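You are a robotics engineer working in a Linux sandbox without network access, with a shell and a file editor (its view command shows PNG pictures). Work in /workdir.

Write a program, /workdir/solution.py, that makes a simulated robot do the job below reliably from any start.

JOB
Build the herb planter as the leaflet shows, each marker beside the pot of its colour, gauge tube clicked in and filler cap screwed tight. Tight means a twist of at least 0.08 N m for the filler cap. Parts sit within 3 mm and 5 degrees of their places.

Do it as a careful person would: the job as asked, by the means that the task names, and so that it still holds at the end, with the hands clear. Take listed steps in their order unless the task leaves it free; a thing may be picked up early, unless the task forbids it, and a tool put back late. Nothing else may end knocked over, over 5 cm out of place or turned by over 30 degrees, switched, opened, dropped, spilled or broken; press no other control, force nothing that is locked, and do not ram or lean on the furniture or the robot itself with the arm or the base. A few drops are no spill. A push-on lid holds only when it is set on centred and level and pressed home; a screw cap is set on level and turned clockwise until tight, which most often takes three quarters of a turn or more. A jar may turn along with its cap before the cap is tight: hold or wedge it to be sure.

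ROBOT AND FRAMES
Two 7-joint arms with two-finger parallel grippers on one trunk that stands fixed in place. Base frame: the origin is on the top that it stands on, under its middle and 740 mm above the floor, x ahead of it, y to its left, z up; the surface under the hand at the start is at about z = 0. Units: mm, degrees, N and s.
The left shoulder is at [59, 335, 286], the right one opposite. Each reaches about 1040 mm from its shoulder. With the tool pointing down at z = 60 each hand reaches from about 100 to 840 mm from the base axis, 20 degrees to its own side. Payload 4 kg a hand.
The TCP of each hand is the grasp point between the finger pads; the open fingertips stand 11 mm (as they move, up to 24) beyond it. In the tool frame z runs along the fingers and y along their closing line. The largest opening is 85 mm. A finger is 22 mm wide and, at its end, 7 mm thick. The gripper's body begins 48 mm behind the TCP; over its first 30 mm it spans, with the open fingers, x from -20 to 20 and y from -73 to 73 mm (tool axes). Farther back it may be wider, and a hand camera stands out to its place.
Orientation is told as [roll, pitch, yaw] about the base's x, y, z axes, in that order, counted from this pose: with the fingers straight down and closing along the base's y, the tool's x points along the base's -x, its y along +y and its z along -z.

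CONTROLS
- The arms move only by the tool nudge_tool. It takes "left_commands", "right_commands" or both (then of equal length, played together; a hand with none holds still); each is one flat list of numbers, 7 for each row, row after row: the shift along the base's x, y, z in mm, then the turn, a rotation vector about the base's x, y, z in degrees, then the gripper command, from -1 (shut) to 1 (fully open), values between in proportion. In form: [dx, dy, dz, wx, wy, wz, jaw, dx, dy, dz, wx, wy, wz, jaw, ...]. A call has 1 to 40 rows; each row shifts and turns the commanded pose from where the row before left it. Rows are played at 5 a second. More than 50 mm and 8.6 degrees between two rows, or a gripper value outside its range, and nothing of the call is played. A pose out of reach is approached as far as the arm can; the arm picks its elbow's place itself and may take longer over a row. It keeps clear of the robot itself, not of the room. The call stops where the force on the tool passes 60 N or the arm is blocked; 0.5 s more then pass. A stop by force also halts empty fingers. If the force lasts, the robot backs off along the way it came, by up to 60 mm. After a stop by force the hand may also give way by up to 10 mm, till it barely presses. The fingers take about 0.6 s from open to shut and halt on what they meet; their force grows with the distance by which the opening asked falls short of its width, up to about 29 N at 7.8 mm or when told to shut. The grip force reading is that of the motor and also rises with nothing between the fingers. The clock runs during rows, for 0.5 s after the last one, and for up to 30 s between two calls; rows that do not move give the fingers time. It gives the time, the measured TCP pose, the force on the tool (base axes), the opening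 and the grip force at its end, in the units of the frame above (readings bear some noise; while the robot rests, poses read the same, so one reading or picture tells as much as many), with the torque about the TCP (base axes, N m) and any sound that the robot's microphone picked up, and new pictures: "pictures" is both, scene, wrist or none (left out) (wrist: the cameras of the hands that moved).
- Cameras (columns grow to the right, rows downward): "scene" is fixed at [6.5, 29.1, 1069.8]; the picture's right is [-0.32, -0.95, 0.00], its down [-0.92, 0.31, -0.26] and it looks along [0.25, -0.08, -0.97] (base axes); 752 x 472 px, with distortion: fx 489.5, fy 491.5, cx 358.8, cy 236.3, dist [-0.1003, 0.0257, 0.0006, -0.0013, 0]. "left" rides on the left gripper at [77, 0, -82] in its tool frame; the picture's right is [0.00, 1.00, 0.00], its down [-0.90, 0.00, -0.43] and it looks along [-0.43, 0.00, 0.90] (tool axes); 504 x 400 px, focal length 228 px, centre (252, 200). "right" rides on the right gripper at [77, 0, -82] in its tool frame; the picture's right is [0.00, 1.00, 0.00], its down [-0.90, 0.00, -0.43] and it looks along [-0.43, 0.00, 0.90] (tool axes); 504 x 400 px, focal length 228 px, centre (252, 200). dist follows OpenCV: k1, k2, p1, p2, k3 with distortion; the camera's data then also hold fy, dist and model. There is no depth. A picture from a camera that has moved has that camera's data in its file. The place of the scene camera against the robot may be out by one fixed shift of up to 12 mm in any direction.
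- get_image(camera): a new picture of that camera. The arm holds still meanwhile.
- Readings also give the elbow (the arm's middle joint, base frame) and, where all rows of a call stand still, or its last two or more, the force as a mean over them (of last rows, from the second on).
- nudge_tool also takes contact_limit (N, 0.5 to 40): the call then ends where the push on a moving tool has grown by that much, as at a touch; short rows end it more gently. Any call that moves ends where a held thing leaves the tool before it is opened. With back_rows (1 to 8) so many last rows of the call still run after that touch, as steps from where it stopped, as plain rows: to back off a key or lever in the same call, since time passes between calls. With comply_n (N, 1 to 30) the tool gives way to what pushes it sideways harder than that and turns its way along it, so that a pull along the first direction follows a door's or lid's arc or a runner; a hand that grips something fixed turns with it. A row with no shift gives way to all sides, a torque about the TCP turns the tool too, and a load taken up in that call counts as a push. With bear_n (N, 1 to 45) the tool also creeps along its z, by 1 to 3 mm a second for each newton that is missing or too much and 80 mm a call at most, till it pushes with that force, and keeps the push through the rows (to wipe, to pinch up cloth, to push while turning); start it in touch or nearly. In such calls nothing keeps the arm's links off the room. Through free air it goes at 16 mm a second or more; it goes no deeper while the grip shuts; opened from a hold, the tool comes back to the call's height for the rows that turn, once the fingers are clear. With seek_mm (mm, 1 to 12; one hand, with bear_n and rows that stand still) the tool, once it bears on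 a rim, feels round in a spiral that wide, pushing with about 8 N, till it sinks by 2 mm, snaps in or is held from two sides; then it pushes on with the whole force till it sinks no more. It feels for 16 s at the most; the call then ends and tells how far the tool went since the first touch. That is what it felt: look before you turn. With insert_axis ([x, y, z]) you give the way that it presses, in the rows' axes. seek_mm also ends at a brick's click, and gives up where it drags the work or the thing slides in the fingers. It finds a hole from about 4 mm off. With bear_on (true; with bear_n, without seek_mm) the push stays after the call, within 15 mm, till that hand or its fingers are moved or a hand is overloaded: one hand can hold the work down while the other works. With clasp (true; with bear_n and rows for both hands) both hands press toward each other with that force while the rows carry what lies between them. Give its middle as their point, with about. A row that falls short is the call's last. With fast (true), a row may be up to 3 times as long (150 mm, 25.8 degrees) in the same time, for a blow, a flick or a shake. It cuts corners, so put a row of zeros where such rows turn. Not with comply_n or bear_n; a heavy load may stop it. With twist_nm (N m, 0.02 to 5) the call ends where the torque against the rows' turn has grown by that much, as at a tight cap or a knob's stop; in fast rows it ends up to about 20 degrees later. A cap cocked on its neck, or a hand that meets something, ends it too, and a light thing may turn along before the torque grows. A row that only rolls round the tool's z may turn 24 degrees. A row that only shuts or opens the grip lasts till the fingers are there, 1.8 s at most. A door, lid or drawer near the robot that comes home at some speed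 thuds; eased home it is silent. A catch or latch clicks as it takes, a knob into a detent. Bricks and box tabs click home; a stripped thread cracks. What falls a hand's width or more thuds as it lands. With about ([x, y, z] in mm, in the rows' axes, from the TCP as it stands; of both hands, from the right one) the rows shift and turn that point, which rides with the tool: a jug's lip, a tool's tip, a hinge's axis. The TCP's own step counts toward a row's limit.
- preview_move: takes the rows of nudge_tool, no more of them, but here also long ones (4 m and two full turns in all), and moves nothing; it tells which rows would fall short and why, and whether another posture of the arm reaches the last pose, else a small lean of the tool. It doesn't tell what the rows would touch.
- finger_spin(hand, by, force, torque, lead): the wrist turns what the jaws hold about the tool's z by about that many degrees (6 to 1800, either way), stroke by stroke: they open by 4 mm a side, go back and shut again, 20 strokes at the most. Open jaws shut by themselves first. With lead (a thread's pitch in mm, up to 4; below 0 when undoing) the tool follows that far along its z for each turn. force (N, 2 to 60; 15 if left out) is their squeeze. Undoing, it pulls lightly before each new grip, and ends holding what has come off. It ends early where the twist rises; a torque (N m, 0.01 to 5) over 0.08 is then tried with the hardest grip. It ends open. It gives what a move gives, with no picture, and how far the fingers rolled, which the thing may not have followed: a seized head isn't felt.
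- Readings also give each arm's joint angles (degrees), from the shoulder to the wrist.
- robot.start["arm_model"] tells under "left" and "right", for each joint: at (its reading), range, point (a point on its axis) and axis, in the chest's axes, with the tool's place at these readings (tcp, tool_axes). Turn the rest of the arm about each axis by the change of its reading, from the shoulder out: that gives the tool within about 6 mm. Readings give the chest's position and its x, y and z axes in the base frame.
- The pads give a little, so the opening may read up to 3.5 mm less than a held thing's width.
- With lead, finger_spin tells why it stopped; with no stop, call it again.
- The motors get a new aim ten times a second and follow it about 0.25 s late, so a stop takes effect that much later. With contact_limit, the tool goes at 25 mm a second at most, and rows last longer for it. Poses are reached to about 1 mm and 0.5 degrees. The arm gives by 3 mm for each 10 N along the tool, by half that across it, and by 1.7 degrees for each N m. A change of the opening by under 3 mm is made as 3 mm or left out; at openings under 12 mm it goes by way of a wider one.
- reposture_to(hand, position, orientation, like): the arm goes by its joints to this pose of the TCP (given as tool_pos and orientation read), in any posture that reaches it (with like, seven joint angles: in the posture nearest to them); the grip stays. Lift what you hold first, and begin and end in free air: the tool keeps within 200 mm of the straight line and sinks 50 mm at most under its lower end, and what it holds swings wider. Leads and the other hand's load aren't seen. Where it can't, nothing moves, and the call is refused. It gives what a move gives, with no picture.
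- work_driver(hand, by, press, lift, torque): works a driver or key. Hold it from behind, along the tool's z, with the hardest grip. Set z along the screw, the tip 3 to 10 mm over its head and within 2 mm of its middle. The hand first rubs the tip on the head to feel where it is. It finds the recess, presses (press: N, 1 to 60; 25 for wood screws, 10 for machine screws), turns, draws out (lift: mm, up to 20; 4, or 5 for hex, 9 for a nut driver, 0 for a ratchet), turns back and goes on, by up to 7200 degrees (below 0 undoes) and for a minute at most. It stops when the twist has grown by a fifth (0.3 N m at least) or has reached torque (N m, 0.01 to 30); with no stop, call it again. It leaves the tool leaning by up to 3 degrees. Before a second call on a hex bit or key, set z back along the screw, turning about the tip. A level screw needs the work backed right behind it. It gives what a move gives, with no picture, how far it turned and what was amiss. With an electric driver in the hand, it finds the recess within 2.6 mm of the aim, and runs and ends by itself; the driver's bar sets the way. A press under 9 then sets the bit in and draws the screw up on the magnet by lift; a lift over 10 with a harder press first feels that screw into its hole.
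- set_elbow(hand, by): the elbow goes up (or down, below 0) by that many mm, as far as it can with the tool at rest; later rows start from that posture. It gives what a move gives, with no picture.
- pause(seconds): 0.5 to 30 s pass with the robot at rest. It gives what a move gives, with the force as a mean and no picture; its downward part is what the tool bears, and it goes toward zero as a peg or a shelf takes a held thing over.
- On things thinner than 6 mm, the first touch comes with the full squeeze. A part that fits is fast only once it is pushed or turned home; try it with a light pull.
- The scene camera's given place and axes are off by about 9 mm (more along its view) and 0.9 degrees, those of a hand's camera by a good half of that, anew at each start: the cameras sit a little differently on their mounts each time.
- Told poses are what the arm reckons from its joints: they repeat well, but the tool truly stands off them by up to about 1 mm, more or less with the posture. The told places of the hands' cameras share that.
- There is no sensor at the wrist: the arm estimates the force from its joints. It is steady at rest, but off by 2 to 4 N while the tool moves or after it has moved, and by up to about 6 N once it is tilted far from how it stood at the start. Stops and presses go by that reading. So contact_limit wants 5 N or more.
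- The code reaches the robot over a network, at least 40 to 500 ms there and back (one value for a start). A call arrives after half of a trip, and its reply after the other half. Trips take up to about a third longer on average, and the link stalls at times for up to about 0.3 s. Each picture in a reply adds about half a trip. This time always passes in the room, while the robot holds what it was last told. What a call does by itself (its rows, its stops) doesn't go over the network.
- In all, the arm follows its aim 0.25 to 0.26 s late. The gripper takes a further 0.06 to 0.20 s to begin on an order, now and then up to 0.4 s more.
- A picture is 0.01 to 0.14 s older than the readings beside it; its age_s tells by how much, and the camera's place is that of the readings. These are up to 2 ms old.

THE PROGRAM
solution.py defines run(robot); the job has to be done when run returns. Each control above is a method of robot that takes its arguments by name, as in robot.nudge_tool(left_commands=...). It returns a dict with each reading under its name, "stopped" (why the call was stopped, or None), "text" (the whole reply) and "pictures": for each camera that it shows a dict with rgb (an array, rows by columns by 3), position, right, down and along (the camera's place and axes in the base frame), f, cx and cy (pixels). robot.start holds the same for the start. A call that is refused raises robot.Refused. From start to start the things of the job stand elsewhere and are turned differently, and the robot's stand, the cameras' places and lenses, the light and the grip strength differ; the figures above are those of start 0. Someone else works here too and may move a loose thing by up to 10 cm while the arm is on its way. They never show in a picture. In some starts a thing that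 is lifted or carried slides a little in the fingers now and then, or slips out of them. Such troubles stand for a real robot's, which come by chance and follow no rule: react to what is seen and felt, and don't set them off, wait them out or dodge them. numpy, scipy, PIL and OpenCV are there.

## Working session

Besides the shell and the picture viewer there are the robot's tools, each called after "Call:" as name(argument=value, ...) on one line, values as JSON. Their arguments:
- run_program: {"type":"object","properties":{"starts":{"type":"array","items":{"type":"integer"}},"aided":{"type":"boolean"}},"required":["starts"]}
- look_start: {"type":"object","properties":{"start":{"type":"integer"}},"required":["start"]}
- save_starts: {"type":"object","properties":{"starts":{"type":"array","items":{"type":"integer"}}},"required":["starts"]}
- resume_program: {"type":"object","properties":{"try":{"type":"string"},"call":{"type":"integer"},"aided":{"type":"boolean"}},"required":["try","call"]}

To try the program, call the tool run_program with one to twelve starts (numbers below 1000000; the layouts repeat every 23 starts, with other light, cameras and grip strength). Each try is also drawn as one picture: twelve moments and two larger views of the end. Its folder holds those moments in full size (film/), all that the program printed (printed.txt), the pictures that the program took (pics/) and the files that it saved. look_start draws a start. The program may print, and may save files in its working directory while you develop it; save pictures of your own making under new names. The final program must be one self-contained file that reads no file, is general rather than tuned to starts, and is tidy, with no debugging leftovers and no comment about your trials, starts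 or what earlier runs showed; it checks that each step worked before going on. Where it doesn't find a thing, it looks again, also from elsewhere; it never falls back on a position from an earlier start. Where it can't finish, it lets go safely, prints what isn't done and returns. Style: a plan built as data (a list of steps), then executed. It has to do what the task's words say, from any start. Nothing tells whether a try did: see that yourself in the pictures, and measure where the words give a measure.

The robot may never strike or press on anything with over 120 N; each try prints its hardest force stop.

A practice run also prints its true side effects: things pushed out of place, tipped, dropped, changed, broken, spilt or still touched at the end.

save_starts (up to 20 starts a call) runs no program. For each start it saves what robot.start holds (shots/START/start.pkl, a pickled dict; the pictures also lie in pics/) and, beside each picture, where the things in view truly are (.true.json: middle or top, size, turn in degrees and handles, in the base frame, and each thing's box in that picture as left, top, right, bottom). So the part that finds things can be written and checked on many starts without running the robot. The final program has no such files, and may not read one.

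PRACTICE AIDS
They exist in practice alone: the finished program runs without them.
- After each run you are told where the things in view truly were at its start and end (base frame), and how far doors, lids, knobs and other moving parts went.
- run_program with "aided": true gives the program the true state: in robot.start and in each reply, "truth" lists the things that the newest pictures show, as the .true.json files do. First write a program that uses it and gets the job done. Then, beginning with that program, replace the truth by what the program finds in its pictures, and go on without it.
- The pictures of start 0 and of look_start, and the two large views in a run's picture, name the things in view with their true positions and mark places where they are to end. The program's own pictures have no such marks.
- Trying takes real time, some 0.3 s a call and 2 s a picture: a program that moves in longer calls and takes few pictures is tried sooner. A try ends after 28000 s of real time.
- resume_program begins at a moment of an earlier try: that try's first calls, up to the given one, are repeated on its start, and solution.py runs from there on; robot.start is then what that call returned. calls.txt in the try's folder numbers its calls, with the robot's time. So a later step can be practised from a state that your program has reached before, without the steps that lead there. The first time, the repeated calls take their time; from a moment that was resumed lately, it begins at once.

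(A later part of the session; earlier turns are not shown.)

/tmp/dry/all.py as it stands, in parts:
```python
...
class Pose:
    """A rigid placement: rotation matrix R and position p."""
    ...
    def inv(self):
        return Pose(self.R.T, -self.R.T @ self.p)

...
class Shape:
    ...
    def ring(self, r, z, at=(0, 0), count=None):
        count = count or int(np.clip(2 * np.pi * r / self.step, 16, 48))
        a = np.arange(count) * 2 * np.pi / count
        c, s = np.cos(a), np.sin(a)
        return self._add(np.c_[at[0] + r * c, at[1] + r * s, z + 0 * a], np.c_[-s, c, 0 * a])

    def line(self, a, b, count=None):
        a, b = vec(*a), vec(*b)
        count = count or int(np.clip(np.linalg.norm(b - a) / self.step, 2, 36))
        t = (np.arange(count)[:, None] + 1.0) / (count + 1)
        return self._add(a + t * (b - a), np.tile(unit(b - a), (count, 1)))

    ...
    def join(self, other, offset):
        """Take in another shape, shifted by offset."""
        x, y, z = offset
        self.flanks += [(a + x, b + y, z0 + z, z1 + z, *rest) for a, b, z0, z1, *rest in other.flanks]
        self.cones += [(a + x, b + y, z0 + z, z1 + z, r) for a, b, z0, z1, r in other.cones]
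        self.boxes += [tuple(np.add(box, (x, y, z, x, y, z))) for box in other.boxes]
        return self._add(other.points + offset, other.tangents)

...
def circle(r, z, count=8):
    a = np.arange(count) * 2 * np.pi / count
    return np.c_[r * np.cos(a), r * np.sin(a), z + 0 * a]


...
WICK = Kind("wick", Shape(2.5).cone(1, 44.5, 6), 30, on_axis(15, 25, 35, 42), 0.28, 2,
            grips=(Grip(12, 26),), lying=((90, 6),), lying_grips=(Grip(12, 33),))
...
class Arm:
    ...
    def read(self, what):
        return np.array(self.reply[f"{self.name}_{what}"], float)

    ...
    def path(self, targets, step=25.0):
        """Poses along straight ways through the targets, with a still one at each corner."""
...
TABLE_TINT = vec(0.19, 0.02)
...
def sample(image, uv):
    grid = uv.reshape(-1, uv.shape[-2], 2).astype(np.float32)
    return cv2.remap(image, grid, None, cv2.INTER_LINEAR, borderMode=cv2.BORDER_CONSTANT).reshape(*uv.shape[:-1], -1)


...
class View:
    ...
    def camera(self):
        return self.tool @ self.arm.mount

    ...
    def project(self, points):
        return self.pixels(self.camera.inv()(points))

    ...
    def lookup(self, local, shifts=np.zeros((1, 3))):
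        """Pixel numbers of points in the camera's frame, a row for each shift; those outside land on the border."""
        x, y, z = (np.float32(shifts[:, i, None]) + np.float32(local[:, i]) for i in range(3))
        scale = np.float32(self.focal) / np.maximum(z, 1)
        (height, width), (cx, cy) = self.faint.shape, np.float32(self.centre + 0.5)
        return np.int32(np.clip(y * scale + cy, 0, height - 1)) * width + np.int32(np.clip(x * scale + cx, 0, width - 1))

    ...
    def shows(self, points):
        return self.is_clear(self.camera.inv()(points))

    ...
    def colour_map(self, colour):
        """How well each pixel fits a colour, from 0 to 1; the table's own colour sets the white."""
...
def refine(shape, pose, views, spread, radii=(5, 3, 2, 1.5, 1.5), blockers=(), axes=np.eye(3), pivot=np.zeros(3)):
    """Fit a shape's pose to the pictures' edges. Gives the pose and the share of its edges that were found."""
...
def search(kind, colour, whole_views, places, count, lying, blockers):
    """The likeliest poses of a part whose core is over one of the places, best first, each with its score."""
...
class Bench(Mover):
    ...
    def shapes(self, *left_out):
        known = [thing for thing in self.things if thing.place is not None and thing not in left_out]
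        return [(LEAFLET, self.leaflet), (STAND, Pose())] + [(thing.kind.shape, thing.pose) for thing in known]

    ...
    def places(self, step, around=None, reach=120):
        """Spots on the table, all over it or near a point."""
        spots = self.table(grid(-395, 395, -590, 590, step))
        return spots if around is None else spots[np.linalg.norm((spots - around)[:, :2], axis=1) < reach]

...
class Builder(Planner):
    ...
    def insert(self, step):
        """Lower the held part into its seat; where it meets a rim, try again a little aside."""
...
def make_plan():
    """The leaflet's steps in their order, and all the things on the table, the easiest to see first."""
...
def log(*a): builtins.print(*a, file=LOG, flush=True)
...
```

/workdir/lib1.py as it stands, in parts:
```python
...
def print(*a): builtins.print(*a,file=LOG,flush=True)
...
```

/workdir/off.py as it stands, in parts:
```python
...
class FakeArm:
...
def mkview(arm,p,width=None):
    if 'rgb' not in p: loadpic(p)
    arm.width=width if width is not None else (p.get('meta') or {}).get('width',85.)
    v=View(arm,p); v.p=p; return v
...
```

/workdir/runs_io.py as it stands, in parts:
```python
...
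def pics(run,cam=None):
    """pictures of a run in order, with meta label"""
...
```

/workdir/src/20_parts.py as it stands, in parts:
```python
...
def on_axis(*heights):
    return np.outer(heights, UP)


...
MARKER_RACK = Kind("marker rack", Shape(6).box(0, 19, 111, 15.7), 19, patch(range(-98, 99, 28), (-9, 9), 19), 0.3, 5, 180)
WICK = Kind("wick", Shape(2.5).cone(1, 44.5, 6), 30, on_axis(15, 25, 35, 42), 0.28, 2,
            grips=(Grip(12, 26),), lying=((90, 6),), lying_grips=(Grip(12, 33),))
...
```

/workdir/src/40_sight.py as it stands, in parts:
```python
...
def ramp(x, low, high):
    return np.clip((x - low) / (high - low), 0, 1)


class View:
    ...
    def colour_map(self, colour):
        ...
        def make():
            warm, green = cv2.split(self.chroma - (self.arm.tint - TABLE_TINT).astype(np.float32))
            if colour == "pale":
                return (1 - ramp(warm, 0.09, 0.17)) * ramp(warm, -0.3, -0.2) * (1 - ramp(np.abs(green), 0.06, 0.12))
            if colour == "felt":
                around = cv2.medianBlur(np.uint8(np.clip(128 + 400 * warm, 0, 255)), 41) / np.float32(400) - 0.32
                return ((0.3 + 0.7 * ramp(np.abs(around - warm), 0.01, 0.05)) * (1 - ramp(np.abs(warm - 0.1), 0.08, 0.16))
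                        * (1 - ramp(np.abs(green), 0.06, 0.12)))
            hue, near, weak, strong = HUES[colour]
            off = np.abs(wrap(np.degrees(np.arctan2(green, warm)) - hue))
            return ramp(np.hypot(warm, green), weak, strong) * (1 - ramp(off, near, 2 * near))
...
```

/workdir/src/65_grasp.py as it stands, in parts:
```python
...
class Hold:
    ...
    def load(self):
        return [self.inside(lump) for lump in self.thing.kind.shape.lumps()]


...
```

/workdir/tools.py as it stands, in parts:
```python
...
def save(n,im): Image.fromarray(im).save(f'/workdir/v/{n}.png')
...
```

View /workdir/runs/017_start0/film.png

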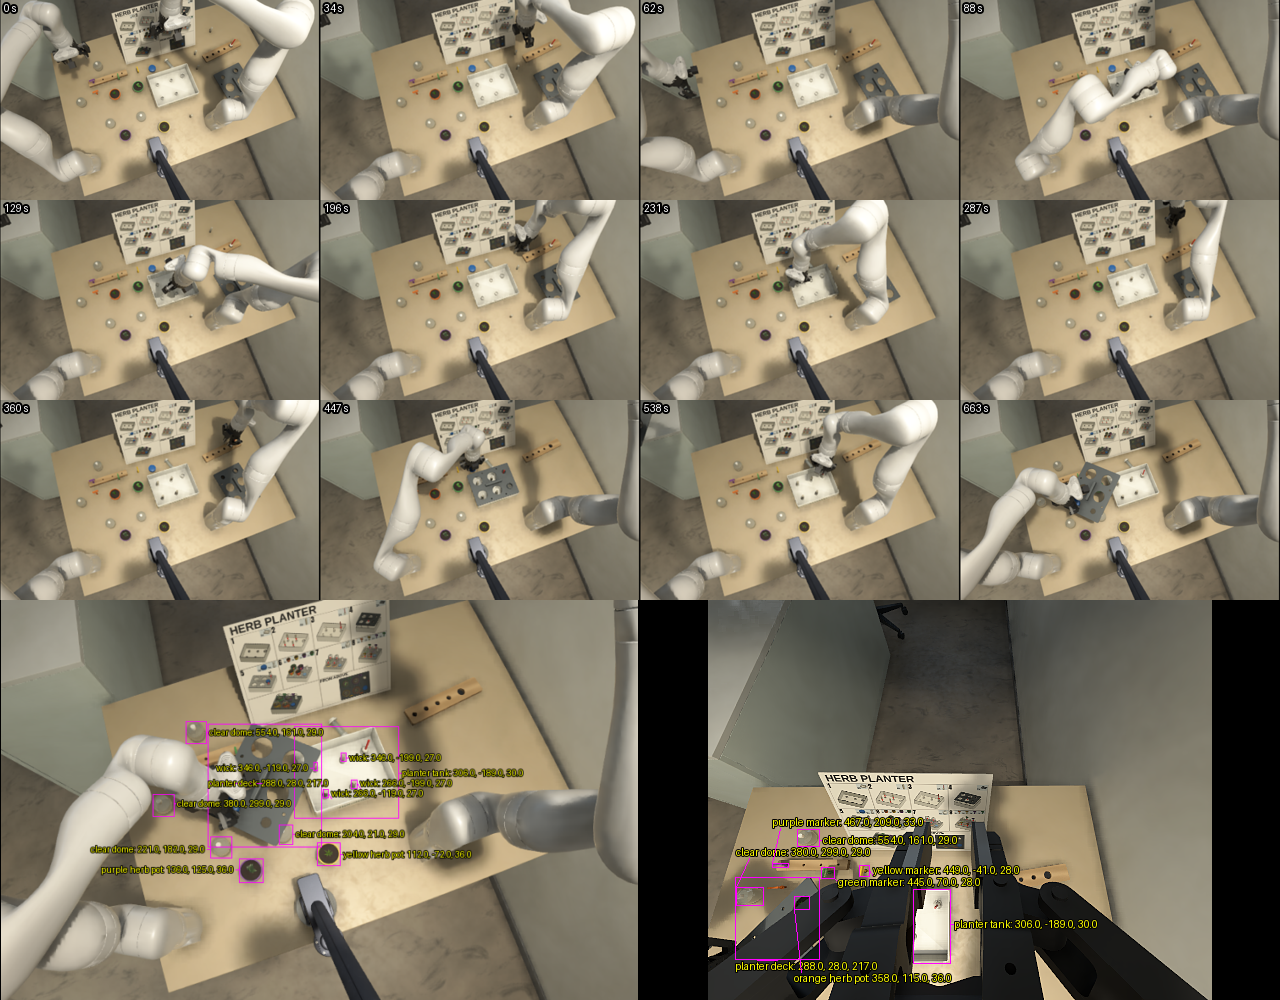

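```bash
cd /workdir && for s in 1 2 4 5 7; do echo == $s; sed -n '/^STEP 6/,$p' runs/017_start$s/log.txt | grep -E "stroke|open T|regrip|TROUBLE|lowered|^      \[|goal cost" | cut -c1-220 | head -9; done; sed -n '168,174p' runs/017_start0/calls.txt | cut -c1-300; grep -c TROUBLE runs/017_start*/log.txt; for s in 0 1 2 4 5 7; do sed '/^STEP 6/,$d' runs/017_start$s/log.txt | grep -E "TROUBLE|SLID|DROP|GIVEN" | cut -c1-150| head -5; done
```

```text
== 1
    goal cost 1.20 rise 17 [ 15.2  22.7   0.  129.4   9.7  38.6  21.8]
      [179 nudge_tool t=467] stopped in row 7 (right hand): TOUCH
    lowered [0. 0. 0.] left 4.2 off [-1.1 -0.1 -4.1  0.  -0.1 -0.1] F [ 0.5 -1.7 -1.8]
    stroke 150 of 150 total 150 [ 311.8 -297.1   95.4] [ 10.7  16.9  21.5 141.7 -40.3  27.8 -58.3] T -0.09 [-3.6 -8.3  6.9]
    open T -0.11
    regrip 220 [ 10.6  18.3 -14.  140.1  37.9  27.   56.5] 40.8 [ 312.8 -294.6   93.1] T -0.17
      [184 nudge_tool t=485] stopped in row 6 (right hand): the torque grew by the amount asked; the commanded pose is now the measured one
    stroke 28 of 220 total 178 [ 313.4 -294.8   92.7] [ 12.4  20.5 -10.3 135.1  27.2  32.7  40.5] T -0.18 [ 0.2 -1.1 -1.3]
    stroke 186 of 190 total 364 [ 313.5 -296.2   90.6] [  7.4  18.1  17.7 141.1 -40.   27.4 -53. ] T -0.03 [-2.2 -2.9  7.1]
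== 2
  TROUBLE the filler cap is no longer under the hand
  TROUBLE the filler cap is not where it was
    goal cost 0.67 rise 17 [-67.3  40.    0.   91.5  -0.   48.4  73.9]
      [204 nudge_tool t=472] stopped in row 6 (left hand): TOUCH
    lowered [0. 0. 0.] left 5.6 off [-0.5  0.  -5.6  0.4 -0.1 -0.1] F [-0.5  0.6  2.1]
    stroke 186 of 190 total 186 [ 258.1 -136.9   93.6] [-40.6  49.4  46.8  90.  -40.7  58.6 -79.9] T 0.08 [-0.5  4.   9.6]
    open T 0.09
    regrip 230 [-75.8  40.4 -14.3  92.   12.1  49.  107.6] 40.8 [ 257.1 -136.6   89.2] T 0.14
      [209 nudge_tool t=498] stopped in row 38 (left hand): the torque grew by the amount asked; the commanded pose is now the measured one
== 4
    goal cost 0.26 rise 17 [-73.7  54.2   0.   60.6  -0.2  65.1 126.5]
      [150 nudge_tool t=434] stopped in row 7 (left hand): TOUCH
    lowered [0. 0. 0.] left 4.5 off [ 0.4  0.3 -4.5  0.1 -0.1  0.1] F [-0.6  0.1  1.6]
      [151 nudge_tool t=439] stopped in row 13 (left hand): the torque grew by the amount asked; the commanded pose is now the measured one
    stroke 65 of 180 total 65 [ 237.3 -272.    94.8] [-67.9  54.7  12.9  60.3 -11.5  65.8  67.6] T 0.30 [-0.6  0.5  0. ]
    stroke 108 of 110 total 173 [ 237.4 -273.3   93.6] [-59.3  59.   35.1  59.  -31.3  70.2 -29.6] T 0.25 [-1.3  2.9  8.5]
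    open T 0.22
    regrip 170 [-75.2  54.4  -3.6  60.6   2.9  65.  121.2] 40.8 [ 237.4 -272.5   87.9] T 0.08
      [156 nudge_tool t=455] stopped in row 7 (left hand): the torque grew by the amount asked; the commanded pose is now the measured one
== 5
    goal cost 1.94 rise 17 [-76.5  50.7   0.   68.1  -0.1  61.1 120. ]
      [150 nudge_tool t=366] stopped in row 6 (left hand): TOUCH
    lowered [0. 0. 0.] left 9.5 off [ 0.1  0.2 -9.5 -0.1  0.2  0.1] F [-3.4 -0.9  0.7]
      [152 nudge_tool t=369] stopped in row 4 (left hand): TOUCH
    lowered [1.2 0.  0. ] left 9.6 off [ 0.6 -0.1 -9.6  0.2 -0.4  0. ] F [-4.6 -0.3  1.1]
      [154 nudge_tool t=372] stopped in row 4 (left hand): TOUCH
    lowered [-1.2  0.   0. ] left 9.8 off [-0.4  0.3 -9.8 -0.2  0.2  0. ] F [-3.5 -2.   1.1]
      [156 nudge_tool t=375] stopped in row 5 (left hand): TOUCH
    lowered [0.6 1.  0. ] left 9.6 off [ 0.1 -0.1 -9.6 -0.2  0.2  0.1] F [-2.1  0.5  0.6]
== 7
    goal cost 0.26 rise 17 [-73.1  54.4   0.   60.1   0.   65.6 129.8]
      [177 nudge_tool t=522] stopped in row 7 (left hand): TOUCH
    lowered [0. 0. 0.] left 3.5 off [-0.  -0.7 -3.5  0.1  0.2  0.2] F [-1.5  1.4 -0.6]
    stroke 240 of 240 total 240 [ 242.  -271.6   91.8] [-54.7  62.6  47.6  58.9 -42.4  73.7 -87.4] T 0.07 [-1.2  3.8  8.3]
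    open T 0.05
  TROUBLE the left arm fell short
    goal cost 0.05 rise 17 [-73.3  54.7   0.   59.6  -0.6  66.1 115.3]
  TROUBLE the deck was not found
  TROUBLE there is no room to set the filler cap down
168 462.4 s nudge_tool
169 471.2 s nudge_tool
170 473.1 s nudge_tool
171 480.3 s nudge_tool
172 481.8 s nudge_tool
173 483.2 s nudge_tool
174 488.5 s reposture_to
runs/017_start0/log.txt:4
runs/017_start1/log.txt:12
runs/017_start2/log.txt:8
runs/017_start4/log.txt:12
runs/017_start5/log.txt:4
runs/017_start7/log.txt:11
    SLID
  TROUBLE the wick was not found
  TROUBLE the wick was not found
  TROUBLE the wick was not found
  TROUBLE the wick is not where it was
  TROUBLE the wick was not found
  TROUBLE the left arm refused a move: it found no way there; nothing moved
  TROUBLE the left arm refused a move: it found no way there; nothing moved
  TROUBLE the left arm refused a move: it found no way there; nothing moved
  TROUBLE the left arm refused a move: it found no way there; nothing moved
GIVEN UP the left arm refused a move: it found no way there; nothing moved
  TROUBLE the wick was not found
  TROUBLE the wick was not found
  TROUBLE the wick is not where it was
  TROUBLE the wick was not found
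GIVEN UP the wick was not found
  TROUBLE the left arm was stopped: stopped in row 5 (left hand): the held thing left the tool; the commanded pose is now the measured one
  DROPPED at [ 258.8 -371.2  156. ]
  TROUBLE the wick is not where it was
  TROUBLE the wick was not found
  TROUBLE the wick was not found
```

```bash
cd /workdir && sed -n '/^STEP 0/,/^STEP 6/p' runs/017_start1/log.txt | cut -c1-170 | grep -vE "open T|direct cost|truth" | head -120
```

```text
STEP 0 wick call 43 t 138 cpu 67 real 276
   right at [ 413.2 -496.     0.9] lean 12 opening 32.0 [-35.1  34.7   0.  116.6 -23.1  31.8 -64.8]
    refit wick 1 support 0.71 moved [-0.3 -0.3  0.3  0.  -0.   0. ] z 1.2
    judge 0.56
    refit wick 2 support 0.69 moved [ 0.   0.2 -0.8  0.   0.   0. ] z 0.4
    share 0.59
    shut on 11.9 left 0.6 [-0.4 -0.3 -0.5  0.1 -0.   0.1]
    in hand support 0.47 shift in tool [0.3 0.4 0.6] [-0.1  0.  -0.1]
    goal cost 0.21 rise 18 [ 46.7  28.6   0.  131.5  -0.7  31.8  -1. ]
    held 0.40 / 0.41 width 11.9 [-0.2 -0.7  1.6 -1.   0.6 -0. ]
    refit tank 1 support 0.77 moved [-0.  -0.3 -0.   0.  -0.   0. ] z 0.1
    held 0.38 / 0.45 width 11.9 [-1.  -1.7  1.3 -2.9  1.7 -0. ]
    refit tank 2 support 0.70 moved [ 0.  -0.1  0.   0.  -0.  -0. ] z 0.1
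      [56 nudge_tool t=195] stopped in row 8 (right hand): TOUCH
    lowered [0. 0. 0.] left 0.4 off [-0.  -0.3 -0.4  0.  -0.1 -0.1] F [ 0.5 -2.4  0.7]
    check support 0.67 judge 0.37 [-0.   0.1 -0.6  0.1 -0.2  0. ] felt [ 0.3 -0.1  0.4  0.  -0.1  0.1]
STEP 1 wick call 58 t 199 cpu 68 real 348
   right at [ 593.6 -495.8   -0.3] lean 12 opening 32.0 [-20.2  56.5   0.   64.8  -5.3  69.7 -22.5]
    refit wick 1 support 0.70 moved [-1.3  0.1  0.8 -0.   0.  -0. ] z 0.5
    judge 0.00
   gather wick 0.17 [ 495.4 -454.     6.3] 180 90 | 0.12 [ 495.4 -431.4    6.2] 0 90
  TROUBLE the wick was not found
   gather wick 0.37 [ 497.  -475.7    6.7] -0 90 | 0.34 [ 497.2 -410.4    6.8] 180 90
  TROUBLE the wick was not found
   gather wick 0.59 [ 593.  -495.4   -0.1] -0 0 | 0.29 [ 536.5 -264.9   -0.3] -0 0
   right at [ 593.  -495.4   -0.1] lean 12 opening 32.0 [-24.1  50.1   0.   79.6 -14.9  53.1 -71.6]
    refit wick 1 support 0.69 moved [-0.4 -0.7  0.2  0.   0.   0. ] z 0.1
    judge 0.42
    refit wick 2 support 0.70 moved [-0.   0.2 -0.3  0.  -0.   0. ] z -0.2
    share 0.60
    shut on 11.9 left -0.3 [-0.4 -0.6 -0.7  0.1 -0.1  0.1]
    in hand support 0.42 shift in tool [0.4 0.1 0.7] [-0.1  0.1 -0.1]
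    goal cost 0.15 rise 18 [ 24.3  30.    0.  127.6  -9.   33.7 -16.3]
    held 0.52 / 0.62 width 11.9 [-0.3 -0.9  1.6 -1.7  0.5 -0. ]
    refit tank 1 support 0.77 moved [ 0.   0.1 -0.1 -0.   0.   0. ] z -0.0
    held 0.37 / 0.45 width 11.9 [-0.6 -2.2  0.9 -3.7  1.  -0. ]
    refit tank 2 support 0.74 moved [-0.1  0.   0.2 -0.  -0.   0. ] z 0.1
      [81 nudge_tool t=252] stopped in row 9 (right hand): TOUCH
    lowered [0. 0. 0.] left -0.4 off [ 0.3 -0.2  0.4  0.1  0.2  0.1] F [ 1.6 -0.1  0.6]
    check support 0.67 judge 0.64 [-0.1 -0.3 -0.8  0.2 -0.2 -0. ] felt [ 0.2 -0.5 -0.5 -0.2  0.  -0.1]
STEP 2 wick call 83 t 256 cpu 71 real 424
   right at [ 421.6 -562.     0. ] lean 25 opening 32.0 [-21.7  48.9   0.   87.9  16.2  64.6  26.9]
    refit wick 1 support 0.70 moved [-1.2 -0.3 -0.8 -0.   0.   0. ] z -0.8
    judge 0.00
   gather wick 0.21 [ 401.8 -596.7    5.9] 85 90 | 0.19 [ 452.9 -611.     5.8] -89 90
  TROUBLE the wick was not found
   gather wick 0.34 [ 421.3 -561.2   -0.2] 0 0 | 0.17 [ 465.6 -546.6   -0.1] -0 0
   right at [ 421.3 -561.2   -0.2] lean 25 opening 32.0 [-51.2  39.9   0.  111.3 -41.4  39.4 -48.9]
    refit wick 1 support 0.62 moved [ 0.1 -1.1  0.2  0.  -0.  -0. ] z -0.0
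    judge 0.30
   gather wick 0.39 [ 443.8 -541.     5.6] 89 90 | 0.19 [ 489.6 -541.8    5.4] -90 90
  TROUBLE the wick is not where it was
  TROUBLE the wick was not found
   gather wick 0.34 [ 432. -568.    0.] -0 0 | 0.18 [ 437.6 -524.9    0. ] -0 0
   right at [ 432. -568.    0.] lean 25 opening 32.0 [-19.   47.7   0.   90.8  21.5  60.3  35.1]
    refit wick 1 support 0.19 moved [ 1.9 -1.1 -0.1  0.   0.  -0. ] z -0.1
    judge 0.12
   gather wick 0.19 [ 438.7 -609.7    5.9] -150 90 | 0.17 [ 414.8 -620.5    6. ] 102 90
  TROUBLE the wick was not found
GIVEN UP the wick was not found
STEP 3 wick call 98 t 297 cpu 74 real 467
   right at [ 584.8 -456.6   -1.3] lean 25 opening 32.0 [-19.8  64.1   0.   51.9 -10.4  87.  -22.5]
    refit wick 1 support 0.67 moved [-1.8  0.4 -0.2  0.  -0.   0. ] z -1.4
    judge 0.00
   gather wick 0.00 [ 494.3 -427.9    5.9] 180 90 | 0.00 [ 494.4 -410.5    5.9] 180 90
  TROUBLE the wick was not found
   gather wick 0.33 [ 496.9 -486.7    6.8] 180 90 | 0.32 [ 496.9 -466.9    6.8] 180 90
  TROUBLE the wick was not found
   gather wick 0.54 [ 583.3 -456.5    0.1] -0 0 | 0.34 [ 420.9 -562.7   -0.4] -0 0
   right at [ 583.3 -456.5    0.1] lean 25 opening 32.0 [-28.   50.8   0.   83.2 -29.8  55.9 -57.9]
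    refit wick 1 support 0.60 moved [ 0.  -0.4 -0.6  0.  -0.   0. ] z -0.5
    judge 0.53
    refit wick 2 support 0.70 moved [ 0.2  1.  -0.3 -0.  -0.   0. ] z -0.8
    share 0.67
    shut on 11.9 left 0.8 [-0.9 -0.4 -0.7 -0.   0.1 -0.2]
    in hand support 0.49 shift in tool [0.7 0.4 0.8] [ 0.  -0.1  0.2]
    goal cost 0.33 rise 18 [ -0.   32.4   0.  131.6 -19.1  39.5 -12.2]
    held 0.69 / 0.70 width 11.9 [ 0.2  0.6 -0.3  0.2 -0.   0. ]
    refit tank 1 support 0.74 moved [-0.   0.1 -0.5 -0.   0.  -0. ] z -0.4
    held 0.67 / 0.68 width 11.9 [ 0.1  0.3 -0.6 -0.7  0.2 -0. ]
    refit tank 2 support 0.70 moved [-0.   0.1  0.3 -0.  -0.   0.1] z -0.0
      [120 nudge_tool t=350] stopped in row 9 (right hand): TOUCH
    lowered [0. 0. 0.] left -1.1 off [ 0.1  0.3  1.1 -0.1 -0.2  0.3] F [-0.4 -2.  -2.9]
    check support 0.67 judge 0.63 [ 0.2  0.2 -0.8  0.1 -0.5 -0. ] felt [-0.3  0.7 -1.1  0.3  0.2 -0.2]
STEP 4 float call 122 t 354 cpu 77 real 537
   right at [ 469.  -474.1    3.3] lean 0 opening 25.6 [-19.4  33.3   0.  106.6  -0.   40.1 -25.6]
    refit float 1 support 0.46 moved [-0.1  0.4  0.3 -0.  -0.  -0. ] z 3.6
    judge 0.44
    refit float 2 support 0.66 moved [-0.2 -0.2  0.3 -0.   0.   0. ] z 3.9
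    share 0.76
    shut on 5.9 left -0.1 [ 0.2 -0.6  0.2  0.1 -0.1  0.2]
    in hand support 0.70 shift in tool [-0.1  0.2 -0.2] [-0.1  0.1 -0.2]
    goal cost 0.39 rise 19 [ 20.   22.9   0.  128.5  -0.1  28.7  10.2]
    held 0.55 / 0.57 width 5.9 [-0.6  0.7 -0.9  0.4  0.4  0. ]
    refit tank 1 support 0.71 moved [ 0.2 -0.1 -0.2 -0.   0.  -0.1] z -0.3
    held 0.62 / 0.65 width 5.9 [-0.5  0.7 -0.9  0.5  0.5  0. ]
    refit tank 2 support 0.71 moved [ 0.2 -0.1  0.3 -0.   0.   0. ] z -0.0
      [136 nudge_tool t=377] stopped in row 8 (right hand): TOUCH
    lowered [0. 0. 0.] left 0.7 off [ 0.7  0.1 -0.7 -0.1  0.1 -0.1] F [ 1.3 -3.7 -0.7]
    check support 0.73 judge 0.71 [-0.1 -0.5 -0.5 -0.1 -0.1  0. ] felt [ 0.4 -0.8  0.7 -0.1 -0.   0.1]
STEP 5 deck call 138 t 381 cpu 78 real 570
   stopover cost 3.02 [ 250.8 -609.9    0. ] yaw 30 tilt 0
   right at [ 189.1 -540.    -0.7] lean 20 opening 32.0 [-78.   33.2   0.  132.7 -29.4  31.1 -20.4]
    refit deck 1 support 0.80 moved [ 0.6 -0.2  0.4  0.   0.   0.1] z -0.2
    judge 0.82
    refit deck 2 support 0.78 moved [ 0.2 -0.   0.   0.   0.   0.1] z -0.2
    share 0.75
    shut on 11.9 left -0.4 [-0.6 -0.4  0.7 -0.1 -0.1  0.1]
    in hand support 0.72 shift in tool [ 0.5 -0.1 -0.6] [ 0.1  0.1 -0.1]
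    goal cost 0.28 rise 7 [-74.2  35.3   0.  125.1 -40.1  31.1 -39.2]
    held 0.71 / 0.71 width 11.9 [ 0.1  0.  -0.  -0.  -0.  -0. ]
      [149 nudge_tool t=404] stopped in row 8 (right hand): TOUCH
    set down, left -0.0
   right at [ 250.8 -609.9    0. ] lean 20 opening 32.0 [-38.   36.2   0.  122.2  34.2  34.3  37.4]
    refit deck 1 support 0.83 moved [ 0.7 -0.1  0.  -0.  -0.  -0.1] z 0.0
    judge 0.84
    refit deck 2 support 0.82 moved [ 0.1  0.1  0.1 -0.  -0.  -0. ] z 0.1
    share 0.78
    shut on 11.9 left -0.4 [-0.3  0.2  0.2  0.1  0.1 -0. ]
    in hand support 0.72 shift in tool [ 0.1  0.1 -0.1] [-0.1 -0.1  0.1]
```

```bash
cd /workdir && ls runs/017_start1 | grep ov | sed -n '18,50p' | tr '\n' ' '; cat ov.py | head -40
```

```text
ov018_refit_wick.jpg ov019_refit_wick.jpg ov020_shut_wick.jpg ov021_refit_tank.jpg ov022_refit_tank.jpg ov023_after_wick.jpg ov024_refit_wick.jpg ov025_refit_wick.jpg ov026_refit_wick.jpg ov027_shut_wick.jpg ov028_refit_tank.jpg ov029_refit_tank.jpg ov030_after_wick.jpg ov031_refit_wick.jpg ov032_refit_wick.jpg ov033_refit_wick.jpg ov034_refit_wick.jpg ov035_refit_wick.jpg ov036_refit_wick.jpg ov037_shut_wick.jpg ov038_refit_tank.jpg ov039_refit_tank.jpg ov040_after_wick.jpg ov041_refit_float.jpg ov042_refit_float.jpg ov043_shut_float.jpg ov044_refit_tank.jpg ov045_refit_tank.jpg ov046_after_float.jpg ov047_refit_deck.jpg ov048_refit_deck.jpg ov049_shut_deck.jpg ov050_aside_deck.jpg import sys,glob
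from tools import *
run=sys.argv[1]; fs=[]
for a in sys.argv[2:]:
    if a.startswith('-'): continue
    fs+=sorted(glob.glob(f'runs/{run}/ov{int(a):03d}*' if a.isdigit() else f'runs/{run}/ov*{a}*'))
ims=[rd(f) for f in fs]
def centre(im,sz):
    m=(im[...,0]>200)&(im[...,1]<70)&(im[...,2]<70); ys,xs=np.nonzero(m)
    c=(np.median(xs),np.median(ys)) if len(xs) else (im.shape[1]/2,im.shape[0]/2)
    return cv2.getRectSubPix(im,(sz,sz),c)
crop=[int(a[2:]) for a in sys.argv if a.startswith('-c')]; cols=[int(a[2:]) for a in sys.argv if a.startswith('-n')]; sc=[float(a[2:]) for a in sys.argv if a.startswith('-s')]
if crop: ims=[centre(i,crop[0]) for i in ims]
else: ims=[i[:int(i.shape[0]*.85)] for i in ims]
if sc: ims=[cv2.resize(i,None,fx=sc[0],fy=sc[0],interpolation=cv2.INTER_AREA if sc[0]<1 else cv2.INTER_CUBIC) for i in ims]
ims=[cv2.putText(i.copy(),f.split('/')[-1][2:-4],(3,12),0,.42,(255,255,0),1) for i,f in zip(ims,fs)]
save('a',tile(ims,cols[0] if cols else 3))
```

```bash
cd /workdir && python3 ov.py 017_start1 24 25 31 32 33 34 -n3 -s0.5
```

```text
(no output)
```

View /workdir/v/a.png

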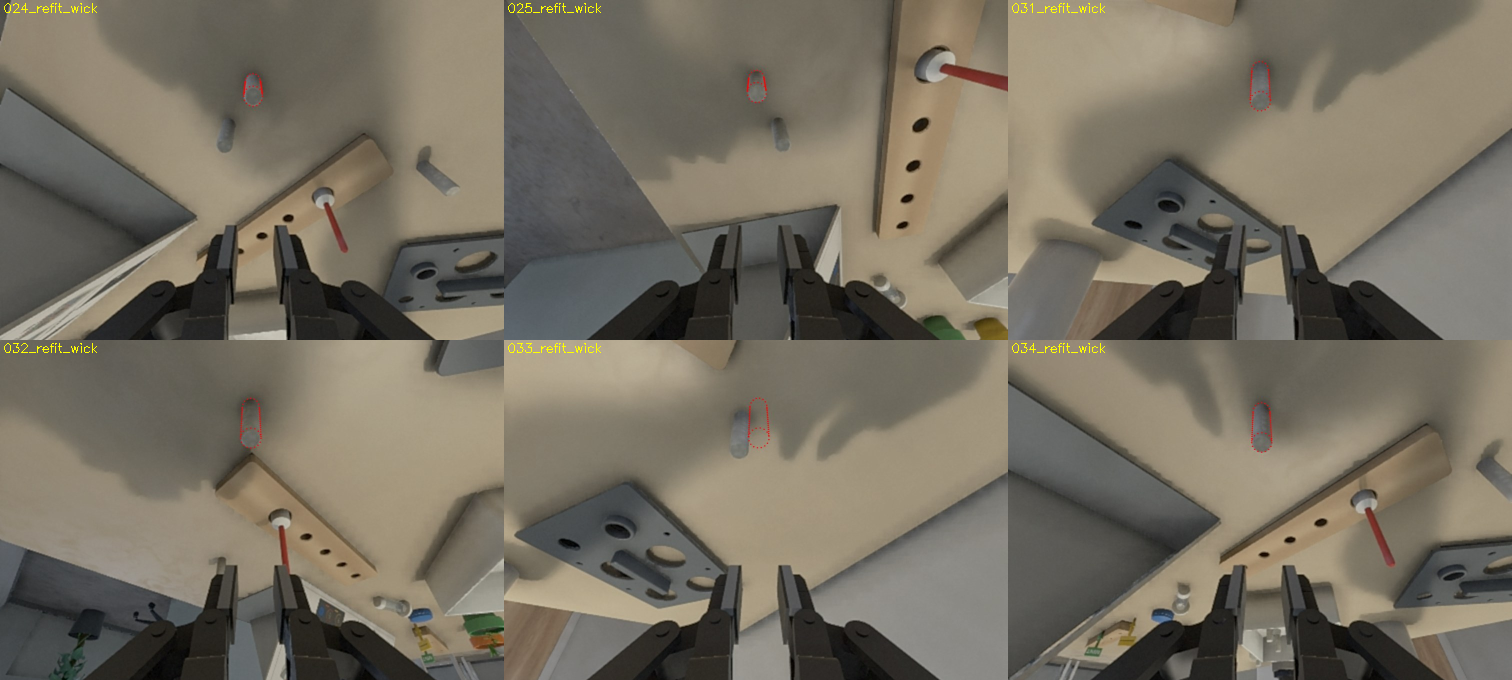

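```bash
cd /workdir && cat off.py runs_io.py resurvey.py | head -150; head -3 runs/017_start1/meta.jsonl; ls runs/017_start1/pics | head -8; ls runs/017_start1/pics | wc -l
```

```text
# offline access to the program's modules
from tools import *
from runs_io import *
import glob,os,sys,time
for _f in sorted(glob.glob('/workdir/src/[1-8]*.py')): exec(compile(open(_f).read(),_f,'exec'))
np.set_printoptions(precision=2,suppress=True,linewidth=190)
class FakeArm:
    def __init__(s,name,corr=None):
        s.name=name; s.mount=MOUNT; s.calibrated=False; s.width=85.; s.tint=None
        if corr is not None: s.mount=MOUNT@Pose(turn(corr[3:]),corr[:3]); s.calibrated=True
def mkview(arm,p,width=None):
    if 'rgb' not in p: loadpic(p)
    arm.width=width if width is not None else (p.get('meta') or {}).get('width',85.)
    v=View(arm,p); v.p=p; return v
def seat(arm):
    d=MOUNT.inv()@arm.mount; return np.r_[d.p,rotvec_of(d.R)]
def show(v,items,k=2,gamma=.7,crop=None,mask=False,blockers=()):
    im=np.clip(255*(v.rgb/255.)**gamma,0,255).astype(np.uint8)
    if mask: im=im.copy(); im[cv2.morphologyEx(v.clear,cv2.MORPH_GRADIENT,np.ones((2,2),np.uint8))>0]=(0,255,0)
    im=up(im,k); alluv=[]
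    for shape,pose in items:
        P,n=seen_outline(shape,pose,v,blockers); uv=v.pixels(P[P[:,2]>20]); alluv.append(uv)
        for p in uv:
            if abs(p).max()<2000: cv2.circle(im,tuple(np.int32(((p+.5)*k-.5)*8)),6 if k<3 else 8,(255,0,0),-1,cv2.LINE_AA,3)
    if crop:
        uv=np.vstack(alluv); c=(uv.min(0)+uv.max(0))/2
        im=cv2.getRectSubPix(im,(int(crop*k),int(crop*k)),tuple(((c+.5)*k).astype(float)))
    return im
def LP(run,n): return pickle.load(open(f'/workdir/runs/{run}/{n}.pkl','rb'))
def truth_of(run):
    f=f'/workdir/runs/{run}/truth.json'
    return json.load(open(f)) if os.path.exists(f) else truth(int(run.split('start')[1]))
def calibrated(run):
    tk=[t for t in truth_of(run) if t['name']=='planter tank'][0]
    T0=upright(*tk['centre'][:2],0,tk['yaw']); out=[]; arms={}
    for h in ('right','left'):
        a=arms[h]=FakeArm(h); vs=[mkview(a,p,85.) for p in pics(run,h) if p['label']]
        cv=[v for v in vs if v.p['label']=='calib']
        cv=[v for v in vs if v.p['label'] in ('calib','survey')]
        a.T=calibrate(a,TANK.shape,T0,cv); a.calibrated=True; a.T=calibrate(a,TANK.shape,a.T,cv); out+=vs
        g=grid(100,480,-400,300,10); a.tint=np.median(np.vstack([sample(v.chroma(),v.project(g)[None])[0][v.shows(g)] for v in vs if v.p['label']!='calib']),0)
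    return arms,out
import json,glob,os,numpy as np
from tools import rd
def pics(run,cam=None):
    """pictures of a run in order, with meta label"""
    d=f'/workdir/runs/{run}'
    meta=[json.loads(l) for l in open(d+'/meta.jsonl')] if os.path.exists(d+'/meta.jsonl') else []
    out=[]
    for f in sorted(glob.glob(d+'/pics/*.json'),key=lambda f:(int(os.path.basename(f).split('_')[0]),f)):
        if 'true' in f or 'scene' in f: continue
        p=json.load(open(f)); p['name']=os.path.basename(f)[:-5]; p['hand']=p['name'].split('_')[1]
        if cam and p['hand']!=cam: continue
        p['file']=f[:-5]+'.png'
        m=[m for m in meta if m['hand']==p['hand'] and np.abs(np.array(m['pos'])-p['position']).max()<0.06]
        p['label']=m[0]['label'] if m else None; p['meta']=m[0] if m else None
        out.append(p)
    return out
def loadpic(p):
    p['rgb']=rd(p['file']); return p
"""python3 resurvey.py RUN: survey offline on the recorded pictures; writes runs/RUN/state00.pkl if missing"""
import resource
from runs_io import *
text=open('/workdir/dry.py').read()
exec(text.split("class FV:")[0])
def resurvey(run_):
    global LOG
    LOG=open('/tmp/dry/%s_survey.txt'%run_,'w')
    queue={h:[p for p in pics(run_,h) if p['label'] in ('park','visit')] for h in ('left','right')}
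    queue={h:[p for i,p in enumerate(q) if i==0 or p['position']!=q[i-1]['position']] for h,q in queue.items()}
    queue={h:[p for i,p in enumerate(q) if i==0 or p['label']!='park'] for h,q in queue.items()}
    def look(self,arm):
        return View(arm,loadpic(dict(queue[arm.name].pop(0))))
    Bench.look=look
    _visit=Bench.visit
    Bench.visit=lambda self,arm,*a,**k: _visit(self,arm,*a,**k) if queue[arm.name] else []
    steps,things=make_plan(); b=Builder(Counted(Fake()),things); t0=time.process_time()
    b.survey(); Bench.visit=_visit
    print(run_,'cpu %.0f'%(time.process_time()-t0),'MB',resource.getrusage(0).ru_maxrss//1024,'missing',[str(t) for t in things if t.place is None])
    f='/workdir/runs/%s/state00.pkl'%run_
    if not os.path.exists(f): pickle.dump(state_of(b),open(f,'wb'))
    return b
if __name__=='__main__':
    for r in sys.argv[1:]: resurvey(r)
{"label": "park", "hand": "right", "pos": [468.3, -329.6, 700.1], "width": 85.3, "t": 10.0, "seat": [0.0, 0.0, 0.0, 0.0, 0.0, 0.0]}
{"label": "park", "hand": "left", "pos": [468.0, 330.1, 698.2], "width": 85.3, "t": 18.3, "seat": [0.0, 0.0, 0.0, 0.0, 0.0, 0.0]}
{"label": "visit", "hand": "right", "pos": [426.3, -670.7, 329.8], "width": 85.3, "t": 24.7, "seat": [0.0, 0.0, 0.0, 0.0, 0.0, 0.0]}
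000_left.json
000_left.png
000_right.json
000_right.png
000_scene.json
000_scene.png
007_right.json
007_right.png
206
```

```bash
cd /workdir && cat > live.py <<'E'
"""offline views of a run with its calibrated cameras"""
from off import *
import pickle
def load_state(run,n=0):
    s=pickle.load(open(f'/workdir/runs/{run}/state{n:02d}.pkl','rb')); steps,things=make_plan(); arms={}
    for name,(R,p,tint,op) in zip(('right','left'),s['arms']):
        a=arms[name]=FakeArm(name); a.mount,a.tint,a.calibrated=Pose(R,p),tint,True
    for t,(pl,host,built) in zip(things,s['things']):
        t.place,t.host,t.built=None if pl is None else Pose(*pl),None if host is None else things[host],built
    return arms,steps,things,s
def labelled(run,*labels):
    out=[]
    for p in pics(run):
        if p['label'] and (not labels or p['label'] in labels) and not (out and out[-1]['position']==p['position'] and out[-1]['hand']==p['hand']): out.append(p)
    return out
E
cat > /tmp/w1.py <<'E'
import sys; sys.path.insert(0,'/workdir')
from live import *
rows=[]
for run in ['017_start%d'%s for s in (0,1,2,4,5,7)]+['015_start%d'%s for s in (3,6,8,9,10,11)]:
    arms,steps,things,s=load_state(run)
    for p in labelled(run,'visit','vantage','over')[:45]:
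        v=mkview(arms[p['hand']],p); del p['rgb']
        ch=v.chroma-(v.arm.tint-TABLE_TINT).astype(np.float32); lum=np.log(cv2.GaussianBlur(v.rgb.astype(np.float32),(0,0),.8).mean(2)+6)
        for t in things:
            if t.kind is WICK and t.pose.tilt<30:
                sp=t.pose(WICK.spots); d=np.linalg.norm(sp[1]-v.camera.p)
                if not v.shows(sp).all() or d>420: continue
                pose,sup=refine(WICK.shape,t.pose,[v],(2,2,1,0,0,0))
                if sup<.5: continue
                uv=v.project(pose(WICK.spots)); ring=v.project(pose(circle(15,25,12)))
                a=sample(ch,uv[None])[0]; b=np.median(sample(ch,ring[None])[0],0)
                rows.append([int(run.split('start')[1]),d,*a[:,0],*a[:,1],*b,np.median(sample(lum,ring[None])[0]),np.mean(sample(lum,uv[None])[0]),v.colour_map('felt').take(v.lookup(v.camera.inv()(pose(WICK.spots)))[0]).mean()])
np.save('/tmp/wick.npy',rows); print(len(rows))
E
timeout 500 python3 /tmp/w1.py && python3 - <<'E'
import numpy as np, matplotlib; matplotlib.use('Agg'); import matplotlib.pyplot as P
r=np.load('/tmp/wick.npy'); f,a=P.subplots(1,3,figsize=(16,5))
for k in range(4): a[0].scatter(r[:,10],r[:,2+k],c=r[:,0],s=8,cmap='tab20')
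a[0].plot([-.1,.3],[-.1,.3]); a[0].set_xlabel('around warm'); a[0].set_ylabel('wick warm')
for k in range(4): a[1].scatter(r[:,2+k],r[:,6+k],c=r[:,0],s=8,cmap='tab20')
a[1].scatter(r[:,10],r[:,11],c='k',s=4); a[2].scatter(r[:,12],r[:,13]-r[:,12],c=r[:,14],s=10)
P.tight_layout(); P.savefig('/workdir/v/a.png',dpi=80)
E
```

```text
268Traceback (most recent call last):
  File "<stdin>", line 1, in <module>
ModuleNotFoundError: No module named 'matplotlib'
```

```bash
cd /workdir && cat > plot.py <<'E'
import numpy as np,cv2
def scatter(series,xl,yl,size=500,title=''):
    im=np.full((size,size,3),255,np.uint8); f=lambda x,y:(int((x-xl[0])/(xl[1]-xl[0])*size),int((yl[1]-y)/(yl[1]-yl[0])*size))
    for lim,ax in ((xl,0),(yl,1)):
        st=10**np.floor(np.log10((lim[1]-lim[0])/2.5))
        for t in np.arange(np.ceil(lim[0]/st)*st,lim[1],st):
            a,b=(f(t,yl[0]),f(t,yl[1])) if ax==0 else (f(xl[0],t),f(xl[1],t)); cv2.line(im,a,b,(220,220,220)); cv2.putText(im,'%.2g'%round(t,6),(a[0]+2,a[1]-3),0,.35,(0,0,0))
    for x,y,c in series:
        for p,q in zip(np.ravel(x),np.ravel(y)): cv2.circle(im,f(p,q),2,c,-1)
    cv2.putText(im,title,(40,15),0,.5,(0,0,0)); return im
def out(ims): cv2.imwrite('/workdir/v/a.png',np.hstack(ims)[:,:,::-1])
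E
python3 - <<'E'
from plot import *
r=np.load('/tmp/wick.npy'); R,B,K,G=(255,0,0),(0,0,255),(0,0,0),(0,160,0)
out([scatter([(r[:,10],r[:,2+k],c) for k,c in enumerate((R,R,B,G))]+[(np.linspace(-.1,.3,50),)*2+(K,)],(-.15,.35),(-.3,.3),title='wick warm vs around'),
scatter([(r[:,2+k],r[:,6+k],c) for k,c in enumerate((R,R,B,G))]+[(r[:,10],r[:,11],K)],(-.3,.35),(-.15,.15),title='green vs warm'),
scatter([(r[:,12],r[:,2:6].mean(1)-r[:,10],B)],(3.5,5.5),(-.35,.1),title='dwarm vs lum')])
E
```

```text
(no output)
```

View /workdir/v/a.png

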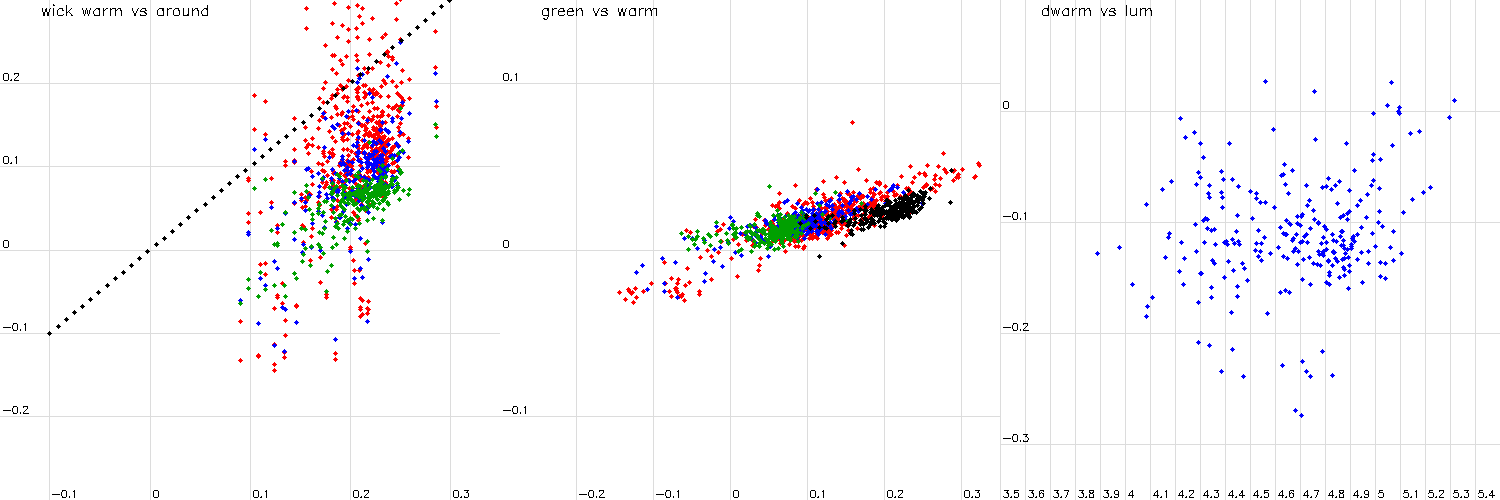

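```bash
cd /workdir && python3 - <<'E'
p='src/40_sight.py'; s=open(p).read()
a=s.index("                return ((0.3 + 0.7 * ramp(np.abs(around - warm)"); b=s.index("            hue, near, weak, strong")
s=s[:a]+'''                return (ramp(around - warm, 0.03, 0.09) * (1 - ramp(np.abs(warm), 0.17, 0.25))
                        * (1 - ramp(np.abs(green - 0.15 * warm), 0.05, 0.1)))
'''+s[b:]
open(p,'w').write(s)
p='src/20_parts.py'; s=open(p).read()
s=s.replace("30, on_axis(15, 25, 35, 42), 0.28, 2,","30, on_axis(25, 33, 39, 44), 0.3, 2,")
open(p,'w').write(s)
E
cat > /tmp/w2.py <<'E'
import sys; sys.path.insert(0,'/workdir')
from live import *
for run in sys.argv[1:]:
    arms,steps,things,s=load_state(run)
    ps=labelled(run); n=[i for i,p in enumerate(ps) if p['label']=='vantage']; ps=ps[:n[0]] if n else ps
    views=[mkview(arms[p['hand']],p) for p in ps if p['label']=='visit']
    b=object.__new__(Bench); b.things=things; b.table=Pose(*s['table']); b.leaflet=Pose(*s['leaflet'])
    W=[t for t in things if t.kind is WICK]; racks=[t for t in things if t.colour=='wood']
    found=search(WICK,'felt',views,b.places(2),4,True,b.shapes(*W,*racks))
    print(run,' '.join('%.2f%s%s'%(sc,'*' if min(np.linalg.norm(p(WICK.pivot)-w.pose(WICK.pivot)) for w in W)<6 else '','L' if p.tilt>30 else '') for sc,p in found[:7]),flush=True)
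E
(timeout 500 python3 /tmp/w2.py 017_start{0,1,2,4,5,7} > /tmp/d1.txt & timeout 500 python3 /tmp/w2.py 015_start{3,6,8,9,10,11} > /tmp/d2.txt; wait); cat /tmp/d1.txt /tmp/d2.txt | tail -14
```

```text
017_start0 0.75* 0.70* 0.65* 0.50L 0.48L 0.47* 0.47L
017_start1 0.72* 0.70* 0.67* 0.59* 0.50L 0.47L 0.47L
017_start2 0.74* 0.71* 0.69* 0.65* 0.55L 0.54L 0.47L
017_start4 0.73* 0.72* 0.72* 0.67* 0.46L 0.43L 0.37L
017_start5 0.64* 0.61* 0.59* 0.45L 0.45* 0.45L 0.44L
017_start7 0.66* 0.64* 0.64* 0.52* 0.49L 0.41L 0.39L
015_start3 0.71* 0.69* 0.49L 0.48L 0.44L 0.42L 0.42L
015_start6 0.76* 0.69* 0.51* 0.47L 0.46L 0.45L 0.25L
015_start8 0.74* 0.74* 0.65* 0.64* 0.24L 0.24L 0.19
015_start9 0.73* 0.70* 0.69* 0.64* 0.40L 0.39L 0.38L
015_start10 0.80* 0.72* 0.65* 0.62* 0.60L 0.42L 0.39L
015_start11 0.76* 0.75* 0.74* 0.49L 0.46L 0.44L 0.42*
```

```bash
cd /workdir && sed -n '/^STEP 0/,/^STEP 6/p' runs/017_start2/log.txt | cut -c1-190 | grep -B7 -A3 -E "TROUBLE|SLID" | head -70
```

```text
    judge 0.58
    refit wick 2 support 0.62 moved [ 0.1  0.1 -1.2  0.  -0.  -0. ] z -0.1
    share 0.55
      truth wick [-0.9 -0.4 23.1] 6 0
    shut on 12.1 left 0.4 [-1.1 -0.3  0.6 -0.1  0.1  0.1]
    in hand support 0.42 shift in tool [ 0.9  0.  -0.6] [ 0.1 -0.1 -0.1]
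    goal cost 0.28 rise 18 [-72.1  60.    0.   55.8  12.7  67.2  72.1]
  TROUBLE the left arm refused a move: it found no way there; nothing moved
    goal cost 0.11 rise 18 [-72.1  60.    0.   55.8  12.7  67.2  72.1]
  TROUBLE the left arm refused a move: it found no way there; nothing moved
    goal cost 0.17 rise 7 [-23.   33.4   0.  120.6   2.8  37.8   5.5]
    held 0.60 / 0.64 width 12.1 [-0.4 -0.3  1.  -1.1  1.1  0. ]
      [67 nudge_tool t=210] stopped in row 8 (left hand): TOUCH
--
    judge 0.50
    refit wick 2 support 0.66 moved [-1.3 -0.2 -0.9  0.  -0.  -0. ] z -1.0
    share 0.73
      truth wick [-0.5 -0.2 24. ] 127 0
    shut on 12.1 left 0.0 [ 0.8 -0.1  0.6 -0.3 -0.  -0. ]
    in hand support 0.59 shift in tool [-0.8 -0.3 -0.6] [0.3 0.  0. ]
    goal cost 0.17 rise 18 [-71.8  60.    0.   56.1  12.8  66.9  71.9]
  TROUBLE the left arm refused a move: it found no way there; nothing moved
    goal cost 0.08 rise 18 [-71.8  60.    0.   56.1  12.8  66.9  71.9]
  TROUBLE the left arm refused a move: it found no way there; nothing moved
GIVEN UP the left arm refused a move: it found no way there; nothing moved
    goal cost 0.17 rise 7 [-20.1  33.3   0.  121.1   7.3  37.   13.9]
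    held 0.62 / 0.67 width 12.1 [-0.3 -0.1 -0.1 -0.  -0.1  0. ]
```

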